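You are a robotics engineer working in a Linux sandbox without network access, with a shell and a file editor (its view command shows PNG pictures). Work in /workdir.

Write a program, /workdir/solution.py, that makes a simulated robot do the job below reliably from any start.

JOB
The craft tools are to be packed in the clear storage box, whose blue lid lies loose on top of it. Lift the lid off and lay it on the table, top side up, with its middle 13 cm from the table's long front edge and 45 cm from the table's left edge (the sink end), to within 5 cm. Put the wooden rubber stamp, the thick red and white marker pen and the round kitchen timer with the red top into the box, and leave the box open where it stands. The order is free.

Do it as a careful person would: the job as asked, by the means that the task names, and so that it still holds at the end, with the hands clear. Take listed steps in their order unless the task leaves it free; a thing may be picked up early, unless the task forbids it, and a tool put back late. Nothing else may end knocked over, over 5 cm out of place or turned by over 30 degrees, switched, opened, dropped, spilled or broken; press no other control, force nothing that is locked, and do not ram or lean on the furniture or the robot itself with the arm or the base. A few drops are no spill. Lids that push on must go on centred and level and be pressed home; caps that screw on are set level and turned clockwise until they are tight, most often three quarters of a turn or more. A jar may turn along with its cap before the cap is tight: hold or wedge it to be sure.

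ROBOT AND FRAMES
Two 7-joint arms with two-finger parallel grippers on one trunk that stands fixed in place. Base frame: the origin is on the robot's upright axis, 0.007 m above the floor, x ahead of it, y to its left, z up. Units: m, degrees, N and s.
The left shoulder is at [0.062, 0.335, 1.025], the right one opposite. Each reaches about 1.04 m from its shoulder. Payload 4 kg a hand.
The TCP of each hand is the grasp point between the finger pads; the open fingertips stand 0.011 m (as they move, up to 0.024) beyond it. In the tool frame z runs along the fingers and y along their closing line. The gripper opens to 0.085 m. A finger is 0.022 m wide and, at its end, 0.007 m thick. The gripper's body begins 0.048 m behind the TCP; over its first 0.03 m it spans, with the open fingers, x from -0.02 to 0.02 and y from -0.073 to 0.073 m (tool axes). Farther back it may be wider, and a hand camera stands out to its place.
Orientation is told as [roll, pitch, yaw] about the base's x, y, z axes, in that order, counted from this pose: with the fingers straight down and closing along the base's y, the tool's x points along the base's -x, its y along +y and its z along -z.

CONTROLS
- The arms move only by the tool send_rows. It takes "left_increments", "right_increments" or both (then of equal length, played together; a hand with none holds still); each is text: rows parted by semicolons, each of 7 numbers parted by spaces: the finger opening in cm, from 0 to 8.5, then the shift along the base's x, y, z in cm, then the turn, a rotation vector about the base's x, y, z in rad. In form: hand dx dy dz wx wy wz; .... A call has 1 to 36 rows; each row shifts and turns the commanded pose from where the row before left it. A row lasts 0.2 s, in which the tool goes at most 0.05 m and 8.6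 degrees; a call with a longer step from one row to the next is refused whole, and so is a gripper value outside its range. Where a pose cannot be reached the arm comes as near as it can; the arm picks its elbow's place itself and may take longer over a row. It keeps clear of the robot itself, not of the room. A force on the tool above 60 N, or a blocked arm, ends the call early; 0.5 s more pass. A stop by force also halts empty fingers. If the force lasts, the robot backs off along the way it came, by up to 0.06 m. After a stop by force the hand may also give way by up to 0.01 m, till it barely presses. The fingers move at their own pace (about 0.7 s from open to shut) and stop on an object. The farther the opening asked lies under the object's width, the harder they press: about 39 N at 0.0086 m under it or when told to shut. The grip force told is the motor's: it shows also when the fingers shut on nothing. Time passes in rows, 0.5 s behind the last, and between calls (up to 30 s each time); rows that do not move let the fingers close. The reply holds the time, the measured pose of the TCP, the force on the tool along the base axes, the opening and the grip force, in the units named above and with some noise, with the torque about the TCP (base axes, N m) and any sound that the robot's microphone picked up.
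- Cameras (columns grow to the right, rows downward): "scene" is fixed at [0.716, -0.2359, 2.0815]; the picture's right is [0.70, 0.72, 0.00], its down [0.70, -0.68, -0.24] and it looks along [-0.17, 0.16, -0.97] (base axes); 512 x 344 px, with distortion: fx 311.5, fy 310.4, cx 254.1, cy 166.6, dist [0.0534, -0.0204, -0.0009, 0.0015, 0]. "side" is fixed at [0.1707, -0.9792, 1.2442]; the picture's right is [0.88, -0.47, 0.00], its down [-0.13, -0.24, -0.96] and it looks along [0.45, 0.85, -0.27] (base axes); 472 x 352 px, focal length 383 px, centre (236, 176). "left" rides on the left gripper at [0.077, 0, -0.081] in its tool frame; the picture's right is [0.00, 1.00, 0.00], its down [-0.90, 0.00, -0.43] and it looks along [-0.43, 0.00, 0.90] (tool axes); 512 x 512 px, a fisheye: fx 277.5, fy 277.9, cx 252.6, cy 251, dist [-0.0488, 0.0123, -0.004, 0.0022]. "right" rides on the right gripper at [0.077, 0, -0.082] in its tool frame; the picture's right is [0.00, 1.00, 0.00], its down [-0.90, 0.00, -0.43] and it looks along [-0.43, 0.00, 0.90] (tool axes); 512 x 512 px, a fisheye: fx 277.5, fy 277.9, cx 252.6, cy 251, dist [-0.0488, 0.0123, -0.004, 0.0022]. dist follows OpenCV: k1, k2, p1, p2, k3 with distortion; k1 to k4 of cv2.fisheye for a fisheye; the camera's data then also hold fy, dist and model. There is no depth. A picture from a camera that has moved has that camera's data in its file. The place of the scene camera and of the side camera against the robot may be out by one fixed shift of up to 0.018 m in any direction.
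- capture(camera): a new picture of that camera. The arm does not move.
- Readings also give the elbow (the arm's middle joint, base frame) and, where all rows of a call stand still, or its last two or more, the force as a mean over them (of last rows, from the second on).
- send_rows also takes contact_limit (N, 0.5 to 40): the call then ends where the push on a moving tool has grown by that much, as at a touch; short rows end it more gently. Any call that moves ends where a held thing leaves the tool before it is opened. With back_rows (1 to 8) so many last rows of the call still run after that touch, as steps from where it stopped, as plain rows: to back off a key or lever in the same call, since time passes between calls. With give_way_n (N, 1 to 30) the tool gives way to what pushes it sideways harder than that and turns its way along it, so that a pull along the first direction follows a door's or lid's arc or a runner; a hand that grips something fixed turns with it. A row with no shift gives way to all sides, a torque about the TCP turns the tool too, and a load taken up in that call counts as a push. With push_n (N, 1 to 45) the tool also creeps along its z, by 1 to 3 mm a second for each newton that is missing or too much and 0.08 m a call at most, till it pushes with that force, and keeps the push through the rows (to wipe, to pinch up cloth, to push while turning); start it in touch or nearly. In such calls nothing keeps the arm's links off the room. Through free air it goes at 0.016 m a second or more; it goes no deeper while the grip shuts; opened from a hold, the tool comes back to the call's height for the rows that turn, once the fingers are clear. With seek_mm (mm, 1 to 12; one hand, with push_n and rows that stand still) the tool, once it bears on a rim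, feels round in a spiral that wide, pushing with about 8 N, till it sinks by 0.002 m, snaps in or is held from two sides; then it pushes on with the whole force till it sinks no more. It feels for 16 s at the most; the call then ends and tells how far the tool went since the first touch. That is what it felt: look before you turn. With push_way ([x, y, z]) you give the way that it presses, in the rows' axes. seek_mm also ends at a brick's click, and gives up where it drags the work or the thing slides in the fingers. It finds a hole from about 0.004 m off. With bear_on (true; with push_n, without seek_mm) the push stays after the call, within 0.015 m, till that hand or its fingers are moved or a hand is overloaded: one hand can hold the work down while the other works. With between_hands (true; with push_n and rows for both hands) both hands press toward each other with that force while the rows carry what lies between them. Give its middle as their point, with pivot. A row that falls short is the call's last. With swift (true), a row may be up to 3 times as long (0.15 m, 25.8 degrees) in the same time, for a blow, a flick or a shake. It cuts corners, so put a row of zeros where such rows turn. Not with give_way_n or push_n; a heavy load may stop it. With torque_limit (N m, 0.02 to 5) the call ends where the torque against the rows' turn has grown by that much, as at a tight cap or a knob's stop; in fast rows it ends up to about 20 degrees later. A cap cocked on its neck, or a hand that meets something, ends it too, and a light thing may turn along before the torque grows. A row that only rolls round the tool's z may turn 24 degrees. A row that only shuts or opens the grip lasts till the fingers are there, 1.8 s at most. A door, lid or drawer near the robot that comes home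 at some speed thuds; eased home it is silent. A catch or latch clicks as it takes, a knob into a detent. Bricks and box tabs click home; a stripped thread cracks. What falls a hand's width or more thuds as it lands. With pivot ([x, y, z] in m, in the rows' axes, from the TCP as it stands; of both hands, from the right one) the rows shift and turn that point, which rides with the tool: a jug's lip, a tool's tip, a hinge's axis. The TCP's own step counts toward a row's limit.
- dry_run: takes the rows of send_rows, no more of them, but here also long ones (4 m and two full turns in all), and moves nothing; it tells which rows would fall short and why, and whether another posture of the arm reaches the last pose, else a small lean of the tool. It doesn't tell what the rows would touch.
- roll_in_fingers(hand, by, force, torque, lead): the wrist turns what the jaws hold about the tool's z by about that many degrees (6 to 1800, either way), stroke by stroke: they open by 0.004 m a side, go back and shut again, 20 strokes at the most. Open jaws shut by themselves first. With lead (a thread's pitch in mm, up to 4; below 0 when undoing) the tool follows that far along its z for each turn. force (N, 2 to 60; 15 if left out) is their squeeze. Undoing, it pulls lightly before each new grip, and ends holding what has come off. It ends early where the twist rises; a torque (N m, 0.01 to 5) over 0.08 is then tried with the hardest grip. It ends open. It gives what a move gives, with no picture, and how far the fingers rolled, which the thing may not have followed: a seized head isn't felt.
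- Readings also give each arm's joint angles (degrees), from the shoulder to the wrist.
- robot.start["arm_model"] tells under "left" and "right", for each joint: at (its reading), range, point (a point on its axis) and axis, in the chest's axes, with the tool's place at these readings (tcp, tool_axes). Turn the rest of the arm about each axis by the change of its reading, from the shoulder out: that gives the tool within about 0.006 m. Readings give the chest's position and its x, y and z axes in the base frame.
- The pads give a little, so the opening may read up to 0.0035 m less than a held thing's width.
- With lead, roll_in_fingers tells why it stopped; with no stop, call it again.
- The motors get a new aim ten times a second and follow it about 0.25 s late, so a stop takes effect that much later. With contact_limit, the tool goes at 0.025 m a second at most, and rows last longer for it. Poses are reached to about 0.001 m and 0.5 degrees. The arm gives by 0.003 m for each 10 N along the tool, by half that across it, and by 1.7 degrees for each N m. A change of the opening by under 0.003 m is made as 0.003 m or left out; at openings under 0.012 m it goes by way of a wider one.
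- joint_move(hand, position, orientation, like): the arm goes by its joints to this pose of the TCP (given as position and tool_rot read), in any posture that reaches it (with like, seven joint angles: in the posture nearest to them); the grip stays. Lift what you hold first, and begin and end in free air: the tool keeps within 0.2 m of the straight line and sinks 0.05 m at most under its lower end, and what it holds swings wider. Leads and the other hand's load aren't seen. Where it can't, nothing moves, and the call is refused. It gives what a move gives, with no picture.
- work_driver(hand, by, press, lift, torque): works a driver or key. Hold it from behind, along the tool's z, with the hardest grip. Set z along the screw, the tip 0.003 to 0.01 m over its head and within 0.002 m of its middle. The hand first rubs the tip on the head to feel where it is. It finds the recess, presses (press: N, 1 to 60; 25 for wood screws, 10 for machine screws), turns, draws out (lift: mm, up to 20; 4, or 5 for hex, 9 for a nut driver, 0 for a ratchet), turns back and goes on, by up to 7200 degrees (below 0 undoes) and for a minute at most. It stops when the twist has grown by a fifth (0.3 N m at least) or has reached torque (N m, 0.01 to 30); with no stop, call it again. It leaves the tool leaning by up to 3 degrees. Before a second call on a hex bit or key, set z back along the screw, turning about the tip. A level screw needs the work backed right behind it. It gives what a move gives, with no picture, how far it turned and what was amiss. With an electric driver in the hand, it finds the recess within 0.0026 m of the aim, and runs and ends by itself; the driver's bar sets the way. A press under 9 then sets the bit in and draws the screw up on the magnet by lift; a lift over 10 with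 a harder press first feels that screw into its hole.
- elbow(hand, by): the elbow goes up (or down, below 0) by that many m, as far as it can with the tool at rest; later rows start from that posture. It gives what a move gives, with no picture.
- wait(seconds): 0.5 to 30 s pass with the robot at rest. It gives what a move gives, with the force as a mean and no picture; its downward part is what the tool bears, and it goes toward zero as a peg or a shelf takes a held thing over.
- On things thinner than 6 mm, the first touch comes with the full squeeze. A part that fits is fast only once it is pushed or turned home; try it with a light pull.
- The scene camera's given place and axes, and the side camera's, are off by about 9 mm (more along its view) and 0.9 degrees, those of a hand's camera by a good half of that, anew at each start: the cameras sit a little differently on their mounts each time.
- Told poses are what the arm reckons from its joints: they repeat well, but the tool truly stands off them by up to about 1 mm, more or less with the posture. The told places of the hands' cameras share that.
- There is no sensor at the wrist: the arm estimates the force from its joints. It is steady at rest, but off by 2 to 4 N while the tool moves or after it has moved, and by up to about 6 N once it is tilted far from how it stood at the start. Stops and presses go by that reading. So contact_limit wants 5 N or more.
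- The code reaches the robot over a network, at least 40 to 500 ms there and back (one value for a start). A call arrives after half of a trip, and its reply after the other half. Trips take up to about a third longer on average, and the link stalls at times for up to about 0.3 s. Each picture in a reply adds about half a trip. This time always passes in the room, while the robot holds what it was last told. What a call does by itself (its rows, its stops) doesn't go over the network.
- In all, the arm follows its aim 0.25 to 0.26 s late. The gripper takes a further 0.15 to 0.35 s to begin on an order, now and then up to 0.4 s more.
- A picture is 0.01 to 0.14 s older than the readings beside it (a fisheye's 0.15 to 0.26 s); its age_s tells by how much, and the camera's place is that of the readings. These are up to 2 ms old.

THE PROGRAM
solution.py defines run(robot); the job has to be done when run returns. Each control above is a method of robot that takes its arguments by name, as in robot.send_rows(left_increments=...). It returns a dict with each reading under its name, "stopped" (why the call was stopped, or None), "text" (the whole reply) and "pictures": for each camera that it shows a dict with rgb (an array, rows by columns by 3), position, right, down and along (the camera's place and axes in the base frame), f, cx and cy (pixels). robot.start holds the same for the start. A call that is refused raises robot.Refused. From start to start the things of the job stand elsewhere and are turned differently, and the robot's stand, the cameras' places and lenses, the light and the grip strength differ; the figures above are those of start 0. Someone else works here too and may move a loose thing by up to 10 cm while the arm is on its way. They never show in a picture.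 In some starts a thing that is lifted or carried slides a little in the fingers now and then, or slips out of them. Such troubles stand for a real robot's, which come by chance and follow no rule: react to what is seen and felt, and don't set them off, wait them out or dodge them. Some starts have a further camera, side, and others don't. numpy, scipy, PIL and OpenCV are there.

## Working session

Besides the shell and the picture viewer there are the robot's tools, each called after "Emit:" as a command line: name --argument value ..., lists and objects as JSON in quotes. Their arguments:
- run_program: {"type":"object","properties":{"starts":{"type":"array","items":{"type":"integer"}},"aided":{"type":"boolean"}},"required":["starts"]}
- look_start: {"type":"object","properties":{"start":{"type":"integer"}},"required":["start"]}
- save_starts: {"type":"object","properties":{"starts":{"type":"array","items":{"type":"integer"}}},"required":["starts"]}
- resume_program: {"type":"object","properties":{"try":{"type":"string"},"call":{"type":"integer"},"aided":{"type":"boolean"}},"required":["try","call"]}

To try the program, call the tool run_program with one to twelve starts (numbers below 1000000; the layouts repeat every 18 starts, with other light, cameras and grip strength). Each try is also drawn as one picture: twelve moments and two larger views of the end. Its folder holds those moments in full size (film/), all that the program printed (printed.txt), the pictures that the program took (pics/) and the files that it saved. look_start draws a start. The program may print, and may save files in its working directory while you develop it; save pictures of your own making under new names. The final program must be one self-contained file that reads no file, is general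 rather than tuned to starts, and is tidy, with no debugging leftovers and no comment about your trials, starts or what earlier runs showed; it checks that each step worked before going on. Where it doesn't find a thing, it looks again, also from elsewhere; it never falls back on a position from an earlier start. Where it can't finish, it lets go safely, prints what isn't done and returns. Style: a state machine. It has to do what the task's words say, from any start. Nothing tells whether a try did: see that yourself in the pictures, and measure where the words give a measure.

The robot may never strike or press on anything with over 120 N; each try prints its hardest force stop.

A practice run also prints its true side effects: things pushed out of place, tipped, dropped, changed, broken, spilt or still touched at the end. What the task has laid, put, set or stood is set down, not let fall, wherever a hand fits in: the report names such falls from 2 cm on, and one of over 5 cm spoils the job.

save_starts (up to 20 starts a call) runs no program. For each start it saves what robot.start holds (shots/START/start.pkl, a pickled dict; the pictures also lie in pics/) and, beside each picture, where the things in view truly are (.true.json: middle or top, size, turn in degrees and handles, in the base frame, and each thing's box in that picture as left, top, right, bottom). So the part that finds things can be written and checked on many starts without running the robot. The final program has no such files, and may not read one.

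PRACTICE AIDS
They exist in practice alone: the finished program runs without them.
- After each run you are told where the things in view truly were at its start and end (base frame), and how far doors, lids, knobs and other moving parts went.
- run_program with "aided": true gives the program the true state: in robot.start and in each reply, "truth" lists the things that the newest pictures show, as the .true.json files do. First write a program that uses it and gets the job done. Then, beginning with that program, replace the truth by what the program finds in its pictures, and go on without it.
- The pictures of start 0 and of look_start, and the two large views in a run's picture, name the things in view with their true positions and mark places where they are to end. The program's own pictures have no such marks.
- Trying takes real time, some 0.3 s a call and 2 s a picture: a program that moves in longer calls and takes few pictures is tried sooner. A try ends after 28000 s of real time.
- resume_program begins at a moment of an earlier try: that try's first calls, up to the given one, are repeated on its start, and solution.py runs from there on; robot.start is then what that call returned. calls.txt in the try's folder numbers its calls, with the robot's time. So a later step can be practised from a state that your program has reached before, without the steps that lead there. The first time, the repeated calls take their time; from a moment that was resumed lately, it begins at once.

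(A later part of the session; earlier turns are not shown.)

```bash
cd /workdir; tail -n 4 runs/011_start15/printed.txt | cut -c1-330; grep -h -E "^(take|put|MOVED|SETBACK|hold|rest)" runs/011_start{0,14,16}/printed.txt | cut -c1-90; sed -n '/ lay /,$p' runs/011_start0/printed.txt | head -24 | cut -c1-200
```

```text
leaf {'name': 'wooden table leaf', 'top': [0.464, 0.154, 0.784], 'size': [1.56, 0.27], 'yaw': -85.0}
hold -0.07 28.0
FAIL it found no way there; nothing moved
                                                                                                                                                                                                                                                                                                                                          
hold 0.0 0.0
rest [ 0.55316716  0.48138578  0.772      -0.19198622] [ 0.11 -0.45  0.  ] -14.0
take kitchen timer [0. 0.] 0.12969351260982173 -0.2682762442711238 {'name': 'kitchen timer
put 0.03992513788620654 -0.2678260430218625 [-8.99804217e-05 -8.03897480e-02  6.75000000e-
take rubber stamp [10.  0.] 0.07536801355832218 -0.11692432559912508 {'name': 'rubber stam
put 0.04235638970367291 -0.23578113360920996 [-0.00042241  0.06105904  0.1041    ]
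take marker pen [0. 0.] 0.08757549683796052 3.5743281406247704 {'name': 'marker pen', 'cen
put 0.0016884220868409305 3.3847210897292164 [-0.0006199   0.00012539  0.0663    ]
hold -0.02 6.0
rest [ 0.59392497  0.53835791  0.786      -0.20943951] [ 0.11  -0.426  0.   ] -14.0
take kitchen timer [10.  0.] 0.07454049195864207 -0.07348169269387128 {'name': 'kitchen ti
put 0.045860567429562515 -0.23127063493872474 [-0.00078086 -0.06001628  0.0687    ]
take rubber stamp [-20.   0.] 0.12674112561360815 3.7088117932998785 {'name': 'rubber stam
put 0.011438936733981418 1.430089059814258 [-0.01990206  0.01914536  0.1049    ]
take marker pen [10.  0.] 0.3191393850734505 18.32766574202247 {'name': 'marker pen', 'cen
put -0.012082242549298534 16.03421104913848 [-0.04311698 -0.01905425  0.0683    ]
hold 0.0 0.0
rest [ 0.51501285  0.55523313  0.778      -0.05235988] [ 0.11  -0.442  0.   ] -10.0
take kitchen timer [-10.   0.] 0.03574020684489572 0.13959850162829213 {'name': 'kitchen t
put 0.039144403789706406 -0.1740265977490643 [-0.00084711 -0.07855348  0.0694    ]
take rubber stamp [20.  0.] 0.030543220697568832 0.2068538593613825 {'name': 'rubber stamp
put 0.041896836821220286 -0.22015712081328095 [0.01861235 0.0599335  0.105     ]
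take marker pen [20.  0.] 0.15679246150674758 2.267032151834367 {'name': 'marker pen', 'ce
put 0.00827312095649183 1.9844083691325534 [-0.03805332  0.03351383  0.067     ]
26 lay l 79.2 [0.3994, 0.5122, 0.7868] F [4.1, 1.1, -1.9] 0.0268 29.4 [0.551, 0.481, 0.784] -11.0 0  
27 lay l 81.0 [0.4001, 0.5112, 0.7866] F [4.9, 1.1, 0.5] 0.0604 0.0 [0.552, 0.481, 0.784] -11.0 0  
28 lay l 83.5 [0.316, 0.5281, 0.7868] F [5.3, 1.5, -1.6] 0.0604 0.1 [0.552, 0.481, 0.784] -11.0 0  
29 lay l 86.8 [0.3166, 0.6086, 1.0719] F [0.6, 0.5, -2.3] 0.0604 0.1 [0.552, 0.481, 0.784] -11.0 0  
31 B1 r 91.0 [0.5165, -0.0634, 1.1958] F [1.1, 0.5, -0.1] 0.0853 0.1 [0.552, 0.481, 0.784] -11.0 0  
33 B2 r 94.0 [0.5757, -0.2853, 1.1266] F [0.3, -2.1, -1.2] 0.0853 0.1 [0.552, 0.481, 0.784] -11.0 0  
take kitchen timer [0. 0.] 0.12969351260982173 -0.2682762442711238 {'name': 'kitchen timer', 'centre': [0.672, -0.531, 0.789], 'size': [0.062, 0.062, 0.034], 'yaw': -29.0, 'tilt': 0, 'foot_top_z': [0.
35 high kitchen timer r 99.0 [0.6718, -0.5307, 1.1083] F [2.9, 0.6, -1.5] 0.0853 0.1 [0.672, -0.531, 0.789] -29.0 0  
37 near kitchen timer r 102.0 [0.6716, -0.5311, 0.8847] F [1.5, -0.7, -2.9] 0.0853 0.1 [0.672, -0.531, 0.789] -29.0 0  
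39 near kitchen timer r 103.8 [0.6716, -0.5311, 0.8852] F [1.4, -0.7, -2.9] 0.0853 0.0 [0.672, -0.531, 0.789] -29.0 0  
40 down kitchen timer r 109.2 [0.6717, -0.531, 0.7991] F [-0.3, 2.0, -0.1] 0.0853 0.0 [0.672, -0.531, 0.789] -29.0 0  
41 down kitchen timer r 111.5 [0.6716, -0.531, 0.7995] F [0.3, 2.0, 0.6] 0.0612 38.8 [0.672, -0.531, 0.789] -29.0 0  
put 0.03992513788620654 -0.2678260430218625 [-8.99804217e-05 -8.03897480e-02  6.75000000e-02]
42 lift kitchen timer r 113.7 [0.6722, -0.5316, 0.8856] F [3.3, 1.8, -4.0] 0.0612 37.6 [0.673, -0.532, 0.875] -29.0 0  
44 lift kitchen timer r 117.7 [0.6722, -0.5307, 1.1081] F [0.6, 0.8, -2.0] 0.0612 38.6 [0.675, -0.531, 1.099] -29.0 12  
45 carry kitchen timer r 122.4 [0.6418, -0.0437, 1.1093] F [0.4, 0.8, -5.0] 0.0612 39.0 [0.644, -0.042, 1.099] 51.0 13  
47 carry kitchen timer r 126.9 [0.6402, -0.0437, 0.8648] F [0.5, 0.7, -3.2] 0.0612 38.8 [0.64, -0.043, 0.855] 51.0 0  
48 put kitchen timer r 129.7 [0.6419, -0.0439, 0.8393] F [-0.5, 2.0, -2.9] 0.0612 38.1 [0.642, -0.043, 0.829] 51.0 0 stopped in row 10 (right hand): the force on the tool changed by as much as was ask
49 put kitchen timer r 131.5 [0.6419, -0.0438, 0.8393] F [-0.5, 1.9, -2.4] 0.0804 0.0 [0.642, -0.043, 0.829] 51.0 0  
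50 put kitchen timer r 133.6 [0.6401, -0.0446, 0.925] F [1.9, -1.3, -1.2] 0.0804 0.1 [0.642, -0.043, 0.829] 51.0 0  
52 done kitchen timer r 136.5 [0.6418, -0.0437, 1.1084] F [0.2, 0.2, -1.2] 0.0804 0.0 [0.642, -0.043, 0.829] 51.0 0  
take rubber stamp [10.  0.] 0.07536801355832218 -0.11692432559912508 {'name': 'rubber stamp', 'centre': [0.657, -0.308, 0.811], 'size': [0.062, 0.03, 0.078], 'yaw': 103.0, 'tilt': 0, 'foot_top_z': [0.
53 high rubber stamp r 140.4 [0.657, -0.3084, 1.1093] F [1.3, 0.9, -1.5] 0.0853 0.1 [0.657, -0.308, 0.811] 103.0 0  
55 near rubber stamp r 143.3 [0.6566, -0.3075, 0.9221] F [-0.7, -0.3, -1.3] 0.0853 0.1 [0.657, -0.308, 0.811] 103.0 0  
```

View /workdir/runs/011_start14/film.png

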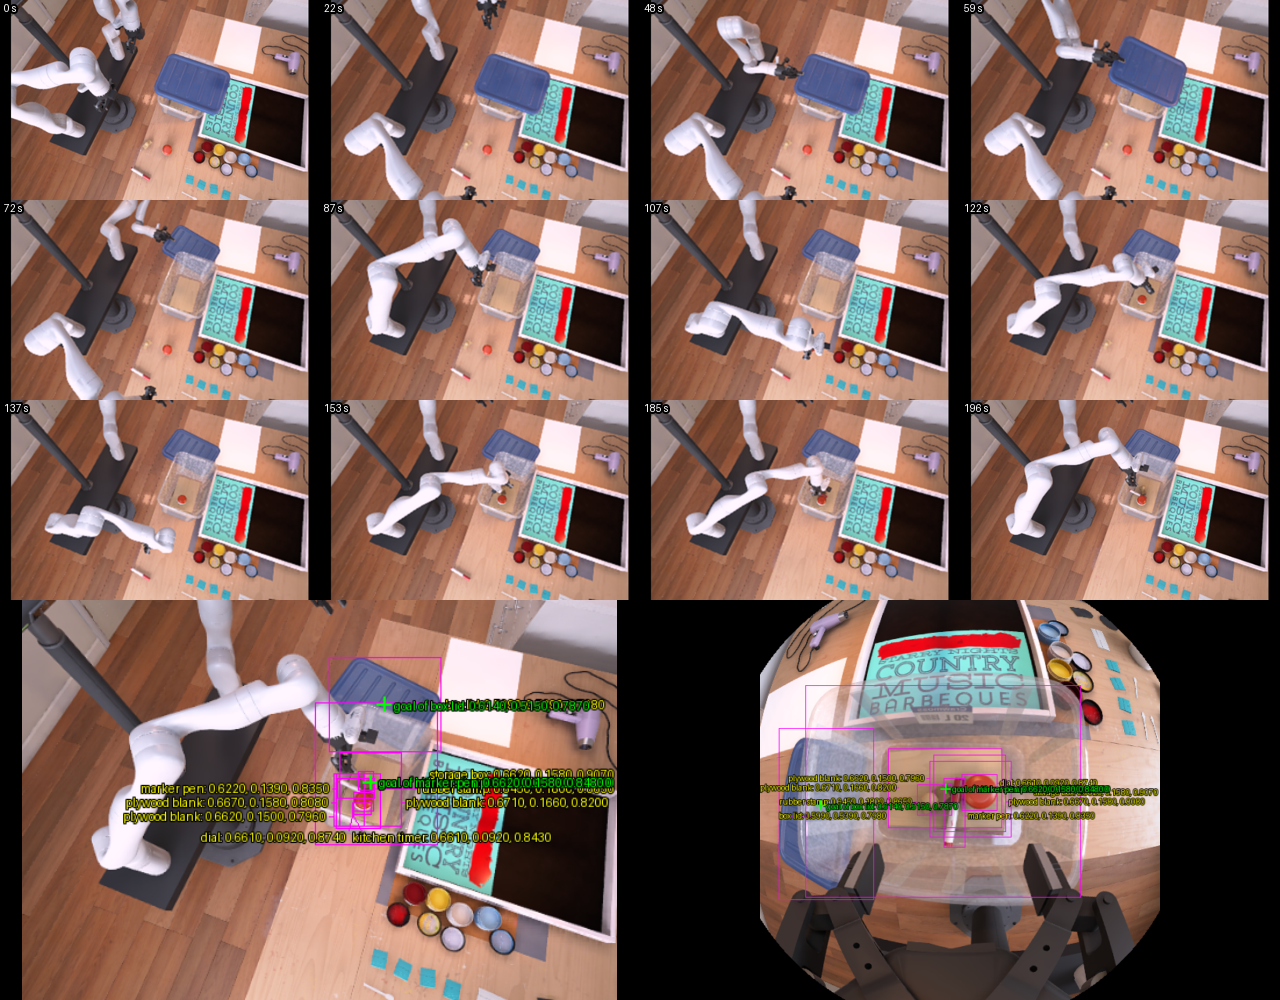

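```bash
cd /workdir && ls && ls src dev runs shots | head -120 && wc -l src/* dev/* && cat src/a_base.py
```

```text
dev
pics
runs
shots
solution.py
src
start0
tools_truth.py
dev:
ba.py
cam.py
e1.py
e2.py
e3.py
e4.py
job1.py
k1.py
mont.py
ortho.py
t_mount.py
t_mount2.py
t_shape.py
xlib.py

runs:
002_start0
003_start0
004_start0
005_start0
006_start0
008_start0
008_start14
009_start14
010_start14
011_start0
011_start14
011_start15
011_start16

shots:
0
1
10
1005
11
12
13
14
15
16
17
18
19
2
20003
3
32
33
4
5
50
51
6
7
8
9

src:
a_base.py
b_view.py
c_sizes.py
e_arm.py
f_plan.py
  179 src/a_base.py
   86 src/b_view.py
   17 src/c_sizes.py
  116 src/e_arm.py
  190 src/f_plan.py
   43 dev/ba.py
   25 dev/cam.py
   31 dev/e1.py
   24 dev/e2.py
   30 dev/e3.py
   20 dev/e4.py
   96 dev/job1.py
   12 dev/k1.py
    8 dev/mont.py
   15 dev/ortho.py
   28 dev/t_mount.py
   24 dev/t_mount2.py
   19 dev/t_shape.py
   80 dev/xlib.py
 1043 total
"""Packs the stamp, the marker and the timer into the storage box.

The left hand takes the lid by its overhanging end and lays it on the table;
the right hand then sets the three tools down in the box, one at a time.
Everything is found by fitting known shapes to the pictures of the hand
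cameras.  Lengths are in metres, angles in radians, places in the base frame.
"""
import itertools
from collections import namedtuple

import cv2
import numpy as np
from scipy import ndimage
from scipy.spatial.transform import Rotation

DEG = np.pi / 180
UP = np.array([0.0, 0.0, 1.0])


class Setback(Exception):
    """A step did not work out as planned."""


# ---------------------------------------------------------------- geometry

def turn(vector):
    """Rotation matrix of a rotation vector."""
    return Rotation.from_rotvec(vector).as_matrix()


def turn_between(start, end):
    """Rotation vector that leads from one orientation to another."""
    return Rotation.from_matrix(end @ start.T).as_rotvec()


def yawed(angle):
    """Rotation matrices about the upright, for one angle or many."""
    c, s = np.cos(angle), np.sin(angle)
    o = np.zeros_like(c)
    return np.stack([c, -s, o, s, c, o, o, o, o + 1], -1).reshape(np.shape(c) + (3, 3))


def unit(vectors):
    return vectors / (np.linalg.norm(vectors, axis=-1, keepdims=True) + 1e-12)


def wrap(angle, period=2 * np.pi):
    return (angle + period / 2) % period - period / 2


def to_base(place, points):
    """Base coordinates of points given in the frame of a place (x, y, z, yaw)."""
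    return np.asarray(points) @ yawed(place[3]).T + place[:3]


def to_local(place, points):
    return (np.asarray(points) - place[:3]) @ yawed(place[3])


def grid(*axes):
    """All combinations of the values of the axes, one in each row."""
    return np.stack(np.meshgrid(*axes, indexing="ij"), -1).reshape(-1, len(axes)).astype(float)


def spread(reach, step):
    """Evenly spaced values from -reach to reach."""
    count = int(round(reach / step))
    return np.arange(-count, count + 1) * step


def rectangle_distance(points, half_x, half_y, radius):
    """Signed distance, seen from above, to a rectangle with round corners."""
    dx = np.abs(points[..., 0]) - half_x + radius
    dy = np.abs(points[..., 1]) - half_y + radius
    return (np.hypot(np.maximum(dx, 0), np.maximum(dy, 0))
            + np.minimum(np.maximum(dx, dy), 0) - radius)


def climb(score, start, steps, halvings=4):
    """Pattern search for the best parameters; score rates many rows at once."""
    best, steps = np.array(start, float), np.array(steps, float)
    moves = grid(*[(0, -1, 1) if step else (0,) for step in steps])
    moves = moves[np.abs(moves).sum(1) <= 3]
    for _ in range(halvings + 1):
        for _ in range(8):
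            values = score(best + moves * steps)
            best = best + moves[values.argmax()] * steps
            if values.argmax() == 0:
                break
        steps /= 2
    return best, float(values.max())


# ------------------------------------------------------- the robot's build

Pose = namedtuple("Pose", "point axes")

FINGERS_DOWN = np.diag([-1.0, 1.0, -1.0])
SIDE = {"left": 1, "right": -1}
SHOULDER = {hand: np.array([0.06, 0.33 * side, 1.025]) for hand, side in SIDE.items()}
UPPER_ARM, FOREARM, HAND_LENGTH = 0.421, 0.314, 0.310
FULL_REACH = 0.712
WIDE_OPEN = 0.085


def tip_length(opening):
    """How far the fingertips stand beyond the TCP."""
    return np.interp(opening, [0, 0.02, 0.04, 0.06, 0.075, 0.085],
                     [0.024, 0.0237, 0.022, 0.0185, 0.0145, 0.011])


def finger_balls(opening):
    """Balls (x, y, z, radius in the tool frame) that cover fingers and palm."""
    tip, half = tip_length(opening), opening / 2
    balls = [(0, y, -0.070, 0.022) for y in (-0.022, 0, 0.022)]
    for side in (-1, 1):
        balls += [(x, side * (half + 0.004), tip - back, 0.006)
                  for x in (-0.006, 0.006) for back in (0.004, 0.012, 0.020, 0.028)]
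        balls += [(0, side * (half + 0.008), tip - 0.040, 0.015),
                  (0, side * (half + 0.020), tip - 0.058, 0.014),
                  (0, side * (half + 0.012) / 2, -0.055, 0.020),
                  (0, side * (half / 2 + 0.040), -0.068, 0.014),
                  (0, side * 0.052, -0.088, 0.018)]
    return np.array(balls + [(0, 0, -0.105, 0.044)])


def hand_balls(opening):
    """Balls that cover the whole hand, with its camera, up to the wrist."""
    camera = [(0.083, y, -0.094, 0.024) for y in (-0.008, 0.008)] + [(0.058, 0, -0.125, 0.024)]
    collar = [(0.052, y, -0.162, 0.022) for y in (-0.028, 0, 0.028)]
    wrist = [(0, 0, z, 0.045) for z in np.arange(-0.13, -0.28, -0.025)]
    joint = [(0, 0, -HAND_LENGTH, 0.06)]
    return np.vstack([finger_balls(opening), camera, collar, wrist, joint])


def wrist_of(pose):
    return pose.point - HAND_LENGTH * pose.axes[..., 2]


def downward(spin, tilt=0.0, sway=0.0):
    """Fingers down, the camera toward spin; tilt swings the fingers toward that side."""
    return yawed(spin) @ turn([sway, 0, 0]) @ turn([0, -tilt, 0]) @ np.diag([1.0, -1.0, -1.0])


def level(heading, dip=0.0):
    """Fingers level, one above the other, with the camera on their left."""
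    return yawed(heading) @ turn([0, dip, 0]) @ np.array([[0.0, 0, 1], [1, 0, 0], [0, 1, 0]])


def posture(hand, pose, wrist_back=False):
    """Joint angles that reach a pose with the elbow up."""
    wrist = wrist_of(pose) - SHOULDER[hand]
    bearing = np.arctan2(wrist[1], wrist[0])
    cosine = (wrist @ wrist - UPPER_ARM ** 2 - FOREARM ** 2) / (2 * UPPER_ARM * FOREARM)
    elbow = np.arccos(np.clip(cosine, -1, 1))
    lift = (np.arctan2(np.hypot(*wrist[:2]), wrist[2])
            - np.arctan2(FOREARM * np.sin(elbow), UPPER_ARM + FOREARM * np.cos(elbow)))
    rest = (yawed(bearing) @ turn([0, lift + elbow, 0])).T @ pose.axes @ yawed(np.pi)
    sign = -1 if wrist_back else 1
    twist = np.arctan2(sign * rest[1, 2], sign * rest[0, 2])
    bend = sign * np.arccos(np.clip(rest[2, 2], -1, 1))
    roll = np.arctan2(sign * rest[2, 1], -sign * rest[2, 0])
    side = SIDE[hand]
    return np.array([-side * bearing, lift, 0, elbow, side * twist, bend, side * roll])


def leaned_to_reach(hand, pose):
    """The pose (or many), leaning toward the shoulder as far as the arm needs to get there."""
    line = pose.point - SHOULDER[hand]
    far = np.linalg.norm(line, axis=-1)
    reach = FULL_REACH - 0.1 * np.clip(pose.point[..., 2] - 0.95, 0, 0.3)
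    allowed = np.arccos(np.clip(
        (far ** 2 + HAND_LENGTH ** 2 - reach ** 2) / (2 * far * HAND_LENGTH), -1, 1))
    fingers = pose.axes[..., 2]
    excess = np.arccos(np.clip((fingers * unit(line)).sum(-1), -1, 1)) - allowed
    lean = unit(np.cross(fingers, line)) * np.maximum(excess, 0)[..., None]
    return Pose(pose.point, turn(lean) @ pose.axes)
```

```bash
cd /workdir && cat src/b_view.py src/c_sizes.py /tmp/rr.py src/e_arm.py
```

```text
# ---------------------------------------------------------------- pictures

class View:
    """One picture, with its camera and with maps of its edges and colours."""

    def __init__(self, picture, mount=np.zeros(4), tool=None, opening=WIDE_OPEN):
        told = np.array([picture["right"], picture["down"], picture["along"]], float)
        self.eye = np.array(picture["position"], float) + mount[:3] @ told
        self.axes = yawed(mount[3]).T @ told
        self.focal = np.array([picture["f"], picture.get("fy", picture["f"])])
        self.centre = np.array([picture["cx"], picture["cy"]])
        self.fisheye = picture.get("model") == "fisheye"
        dist = list(picture.get("dist", [0] * 5))
        self.lens = dist[::-1] + [1] if self.fisheye else [dist[4], dist[1], dist[0], 1]
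        self.tool, self.opening = tool, opening
        self.rgb = np.asarray(picture["rgb"])
        self.clear = self._clear_pixels()
        self.tone = np.log(cv2.GaussianBlur(self.rgb.astype(np.float32), (0, 0), 0.9) + 12)
        self._edges = {0: self._edge_field()}

    def _clear_pixels(self):
        """Where the picture shows the room, and not the lens's rim or the own fingers."""
        rows, columns = self.rgb.shape[:2]
        pixels = np.stack(np.meshgrid(np.arange(columns), np.arange(rows)), -1)
        clear = np.zeros((rows, columns), bool)
        clear[2:-2, 2:-2] = True
        if self.fisheye:
            clear &= np.linalg.norm((pixels - self.centre) / self.focal, axis=-1) < 1.03
        if self.tool is not None:
            rays = self.rays(pixels)
            for ball in finger_balls(self.opening):
                line = self.tool.point + self.tool.axes @ ball[:3] - self.eye
                clear &= rays @ line < np.sqrt(line @ line - (ball[3] + 0.002) ** 2)
        return clear

    def _edge_field(self):
        """Edge strength (0 to 1) and twice the edge normal's angle, as complex numbers."""
        slope = cv2.Scharr(self.tone, cv2.CV_32F, 1, 0) + 1j * cv2.Scharr(self.tone, cv2.CV_32F, 0, 1)
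        power = (np.abs(slope / 32) ** 2).mean(-1)
        grain = max(4 * np.percentile(power[self.clear], 40), 0.008 ** 2)
        return ((slope / 32) ** 2).mean(-1) / (power + grain) * self.clear

    def project(self, points):
        seen = (points - self.eye) @ self.axes.T
        aside = np.hypot(seen[..., 0], seen[..., 1]) + 1e-12
        angle = np.arctan2(aside, seen[..., 2])
        size = angle if self.fisheye else np.tan(np.minimum(angle, 1.5))
        size = size * np.polyval(self.lens, np.minimum(size ** 2, 1.5))
        return seen[..., :2] * (size / aside)[..., None] * self.focal + self.centre

    def rays(self, pixels):
        offset = (np.asarray(pixels, float) - self.centre) / self.focal
        size = shown = np.linalg.norm(offset, axis=-1, keepdims=True) + 1e-12
        for _ in range(4):
            size = shown / np.polyval(self.lens, np.minimum(size ** 2, 1.5))
        angle = size if self.fisheye else np.arctan(size)
        return np.concatenate([offset / shown * np.sin(angle), np.cos(angle)], -1) @ self.axes

    def on_plane(self, pixels, height):
        rays = self.rays(pixels)
        return self.eye + rays * (height - self.eye[2]) / np.minimum(rays[..., 2:], -1e-3)

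    @staticmethod
    def _read(image, pixels):
        return ndimage.map_coordinates(image, [pixels[..., 1], pixels[..., 0]], order=1)

    def sample(self, image, points):
        """Values of a map of this picture at points of the room; 0 outside of it."""
        return self._read(np.asarray(image, np.float32), self.project(points))

    def edge_match(self, points, tangents, blur=0):
        """How well the picture has an edge along each tangent, from -1 to 1."""
        if blur not in self._edges:
            self._edges[blur] = ndimage.gaussian_filter(self._edges[0], blur)
        pixels = self.project(points)
        way = unit(self.project(points + 1e-4 * tangents) - pixels)
        return -(self._read(self._edges[blur], pixels) * (way[..., 0] - 1j * way[..., 1]) ** 2).real


def strokes(segments, count):
    """Points and tangents along straight segments, given by their ends."""
    start, end = np.array(segments, float).transpose(1, 0, 2)[:, :, None]
    points = start + (end - start) * ((np.arange(count) + 0.5) / count)[:, None]
    return points.reshape(-1, 3), np.repeat(unit(end - start)[:, 0], count, 0)


# --------------------------------------------------- the things of the job

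# Lid: x along its length.  Box: y along its length.  Both from their underside.
LID_HALF, LID_CORNER, LID_HEIGHT = np.array([0.200, 0.145]), 0.045, 0.0235
BOX_HALF, BOX_CORNER, BOX_HEIGHT = np.array([0.1405, 0.1955]), 0.042, 0.242
BOX_WALL_INSET = [0.036, 0.011]
BOX_FLOOR_HALF = np.array([0.055, 0.095])
BOX_FILLING = 0.04

# Table: from its front left corner, x away from the robot, y to the left.
LID_GOAL = np.array([0.13, -0.45, 0.0])

TRAVEL_HEIGHT = BOX_HEIGHT + 0.095
NEAR_HEIGHT = 0.085
RELEASE_GAP = 0.018


def rounded_rectangle(half_x, half_y, radius, spacing=0.008):
    """Points, tangents and outward normals round a level rectangle with round corners."""
    points, normals = [], []
    for quarter in range(4):
        out, along = ((half_x, half_y), (half_y, half_x))[quarter % 2]
        side = np.arange(radius - along, along - radius, spacing)
        arc = yawed(np.arange(0, np.pi / 2, spacing / radius))[..., 0]
        corner = [out - radius, along - radius, 0] + radius * arc
        axes = yawed(quarter * np.pi / 2).T
        points.append(np.vstack([grid([out], side, [0]), corner]) @ axes)
        normals.append(np.vstack([grid([1], 0 * side, [0]), arc]) @ axes)
    normals = np.vstack(normals)
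    return np.vstack(points), np.cross(UP, normals), normals


# -------------------------------------------------------------------- arms

class Arm:
    """Moves one arm and takes the pictures of its camera."""

    def __init__(self, robot, hand, readings):
        self.robot, self.hand, self.readings = robot, hand, readings
        self.asked_opening = WIDE_OPEN
        self.mount = np.zeros(4)

    @property
    def pose(self):
        angles = Rotation.from_euler("xyz", self.readings[self.hand + "_tool_rot"], degrees=True)
        return Pose(np.array(self.readings[self.hand + "_position"], float),
                    angles.as_matrix() @ FINGERS_DOWN)

    @property
    def opening(self):
        return self.readings[self.hand + "_opening"]

    @property
    def holding(self):
        return self.asked_opening == 0 and self.opening > 0.005

    def _rows(self, poses, step, swing):
        rows, last = [], self.pose
        for pose in poses:
            shift, twist = pose.point - last.point, turn_between(last.axes, pose.axes)
            count = int(max(np.linalg.norm(shift) / step, np.linalg.norm(twist) / swing)) + 1
            rows += [np.r_[100 * shift, twist] / count] * count
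            last = pose
        return rows

    def _increments(self, rows):
        lines = [" ".join("%.5f" % n for n in [100 * self.asked_opening, *row]) for row in rows]
        return {self.hand + "_increments": "; ".join(lines)}

    def _send(self, rows, **options):
        for first in range(0, len(rows), 36):
            reply = self.robot.send_rows(**self._increments(rows[first:first + 36]), **options)
            self.readings.update(reply)
            if reply["stopped"]:
                return reply["stopped"]
        return None

    def is_at(self, pose, slack=0.006):
        return (np.linalg.norm(self.pose.point - pose.point) < slack
                and np.linalg.norm(turn_between(self.pose.axes, pose.axes)) < 10 * slack)

    def can_follow(self, poses):
        reply = self.robot.dry_run(**self._increments(self._rows(poses, np.inf, np.inf)))
        return "fall short" not in reply["text"]

    def follow(self, poses, step=0.04, swing=8 * DEG, slack=0.02):
        """Goes through the poses in free air and comes to rest at the last."""
        stopped = self._send(self._rows(poses, step, swing) + [np.zeros(6)])
        if stopped or not self.is_at(poses[-1], slack):
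            raise Setback("the %s hand did not arrive: %s" % (self.hand, stopped or "out of reach"))

    def feel_along(self, poses, force=8):
        """Goes slowly through the poses; tells whether something stopped the hand."""
        return bool(self._send(self._rows(poses, 0.004, 2 * DEG), contact_limit=force))

    def swing_to(self, pose, wrist_back=False):
        """Goes by the joints to a pose high above the table, and brings the elbow up."""
        angles = Rotation.from_matrix(pose.axes @ FINGERS_DOWN).as_euler("xyz", degrees=True)
        self.readings.update(self.robot.joint_move(
            hand=self.hand, position=pose.point.tolist(), orientation=angles.tolist(),
            like=(posture(self.hand, pose, wrist_back) / DEG).tolist()))
        if not self.is_at(pose, 0.02):
            raise Setback("the %s arm did not get into its posture" % self.hand)

    def set_opening(self, opening):
        self.asked_opening = min(opening, WIDE_OPEN)
        self._send([np.zeros(6)] * 2)

    def shot(self, picture=None):
        """A picture of the hand's camera, with the pose and the opening of the hand."""
        if picture is None:
            picture = self.robot.capture(camera=self.hand)["pictures"][self.hand]
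        return dict(picture=picture, tool=self.pose, opening=self.opening)

    def look(self):
        return View(mount=self.mount, **self.shot())

    def way_to(self, goal):
        return way_between(self.hand, self.pose, goal)


def way_between(hand, start, goal, count=6):
    """Poses along a straight line; the hand spins so that its camera never faces the robot."""
    spins = [np.arctan2(pose.axes[1, 0], pose.axes[0, 0]) for pose in (start, goal)]
    leans = [turn_between(downward(spin), pose.axes) for spin, pose in zip(spins, (start, goal))]
    poses = []
    for part in np.arange(1, count) / count:
        point, spin, lean = [(1 - part) * a + part * b
                             for a, b in ((start.point, goal.point), spins, leans)]
        poses.append(leaned_to_reach(hand, Pose(point, turn(lean) @ downward(spin))))
    return poses + [goal]


def viewpoint(hand, eye, tilt=22 * DEG):
    """A pose from which the hand's camera looks down from about the given place."""
    axes = downward(0.0, tilt)
    return leaned_to_reach(hand, Pose(np.array(eye) - axes @ [0.077, 0, -0.081], axes))


def raised(pose, height):
    """The same pose at another height."""
    return Pose(np.r_[pose.point[:2], height], pose.axes)


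def shifted(pose, shift):
    return Pose(pose.point + shift, pose.axes)
```

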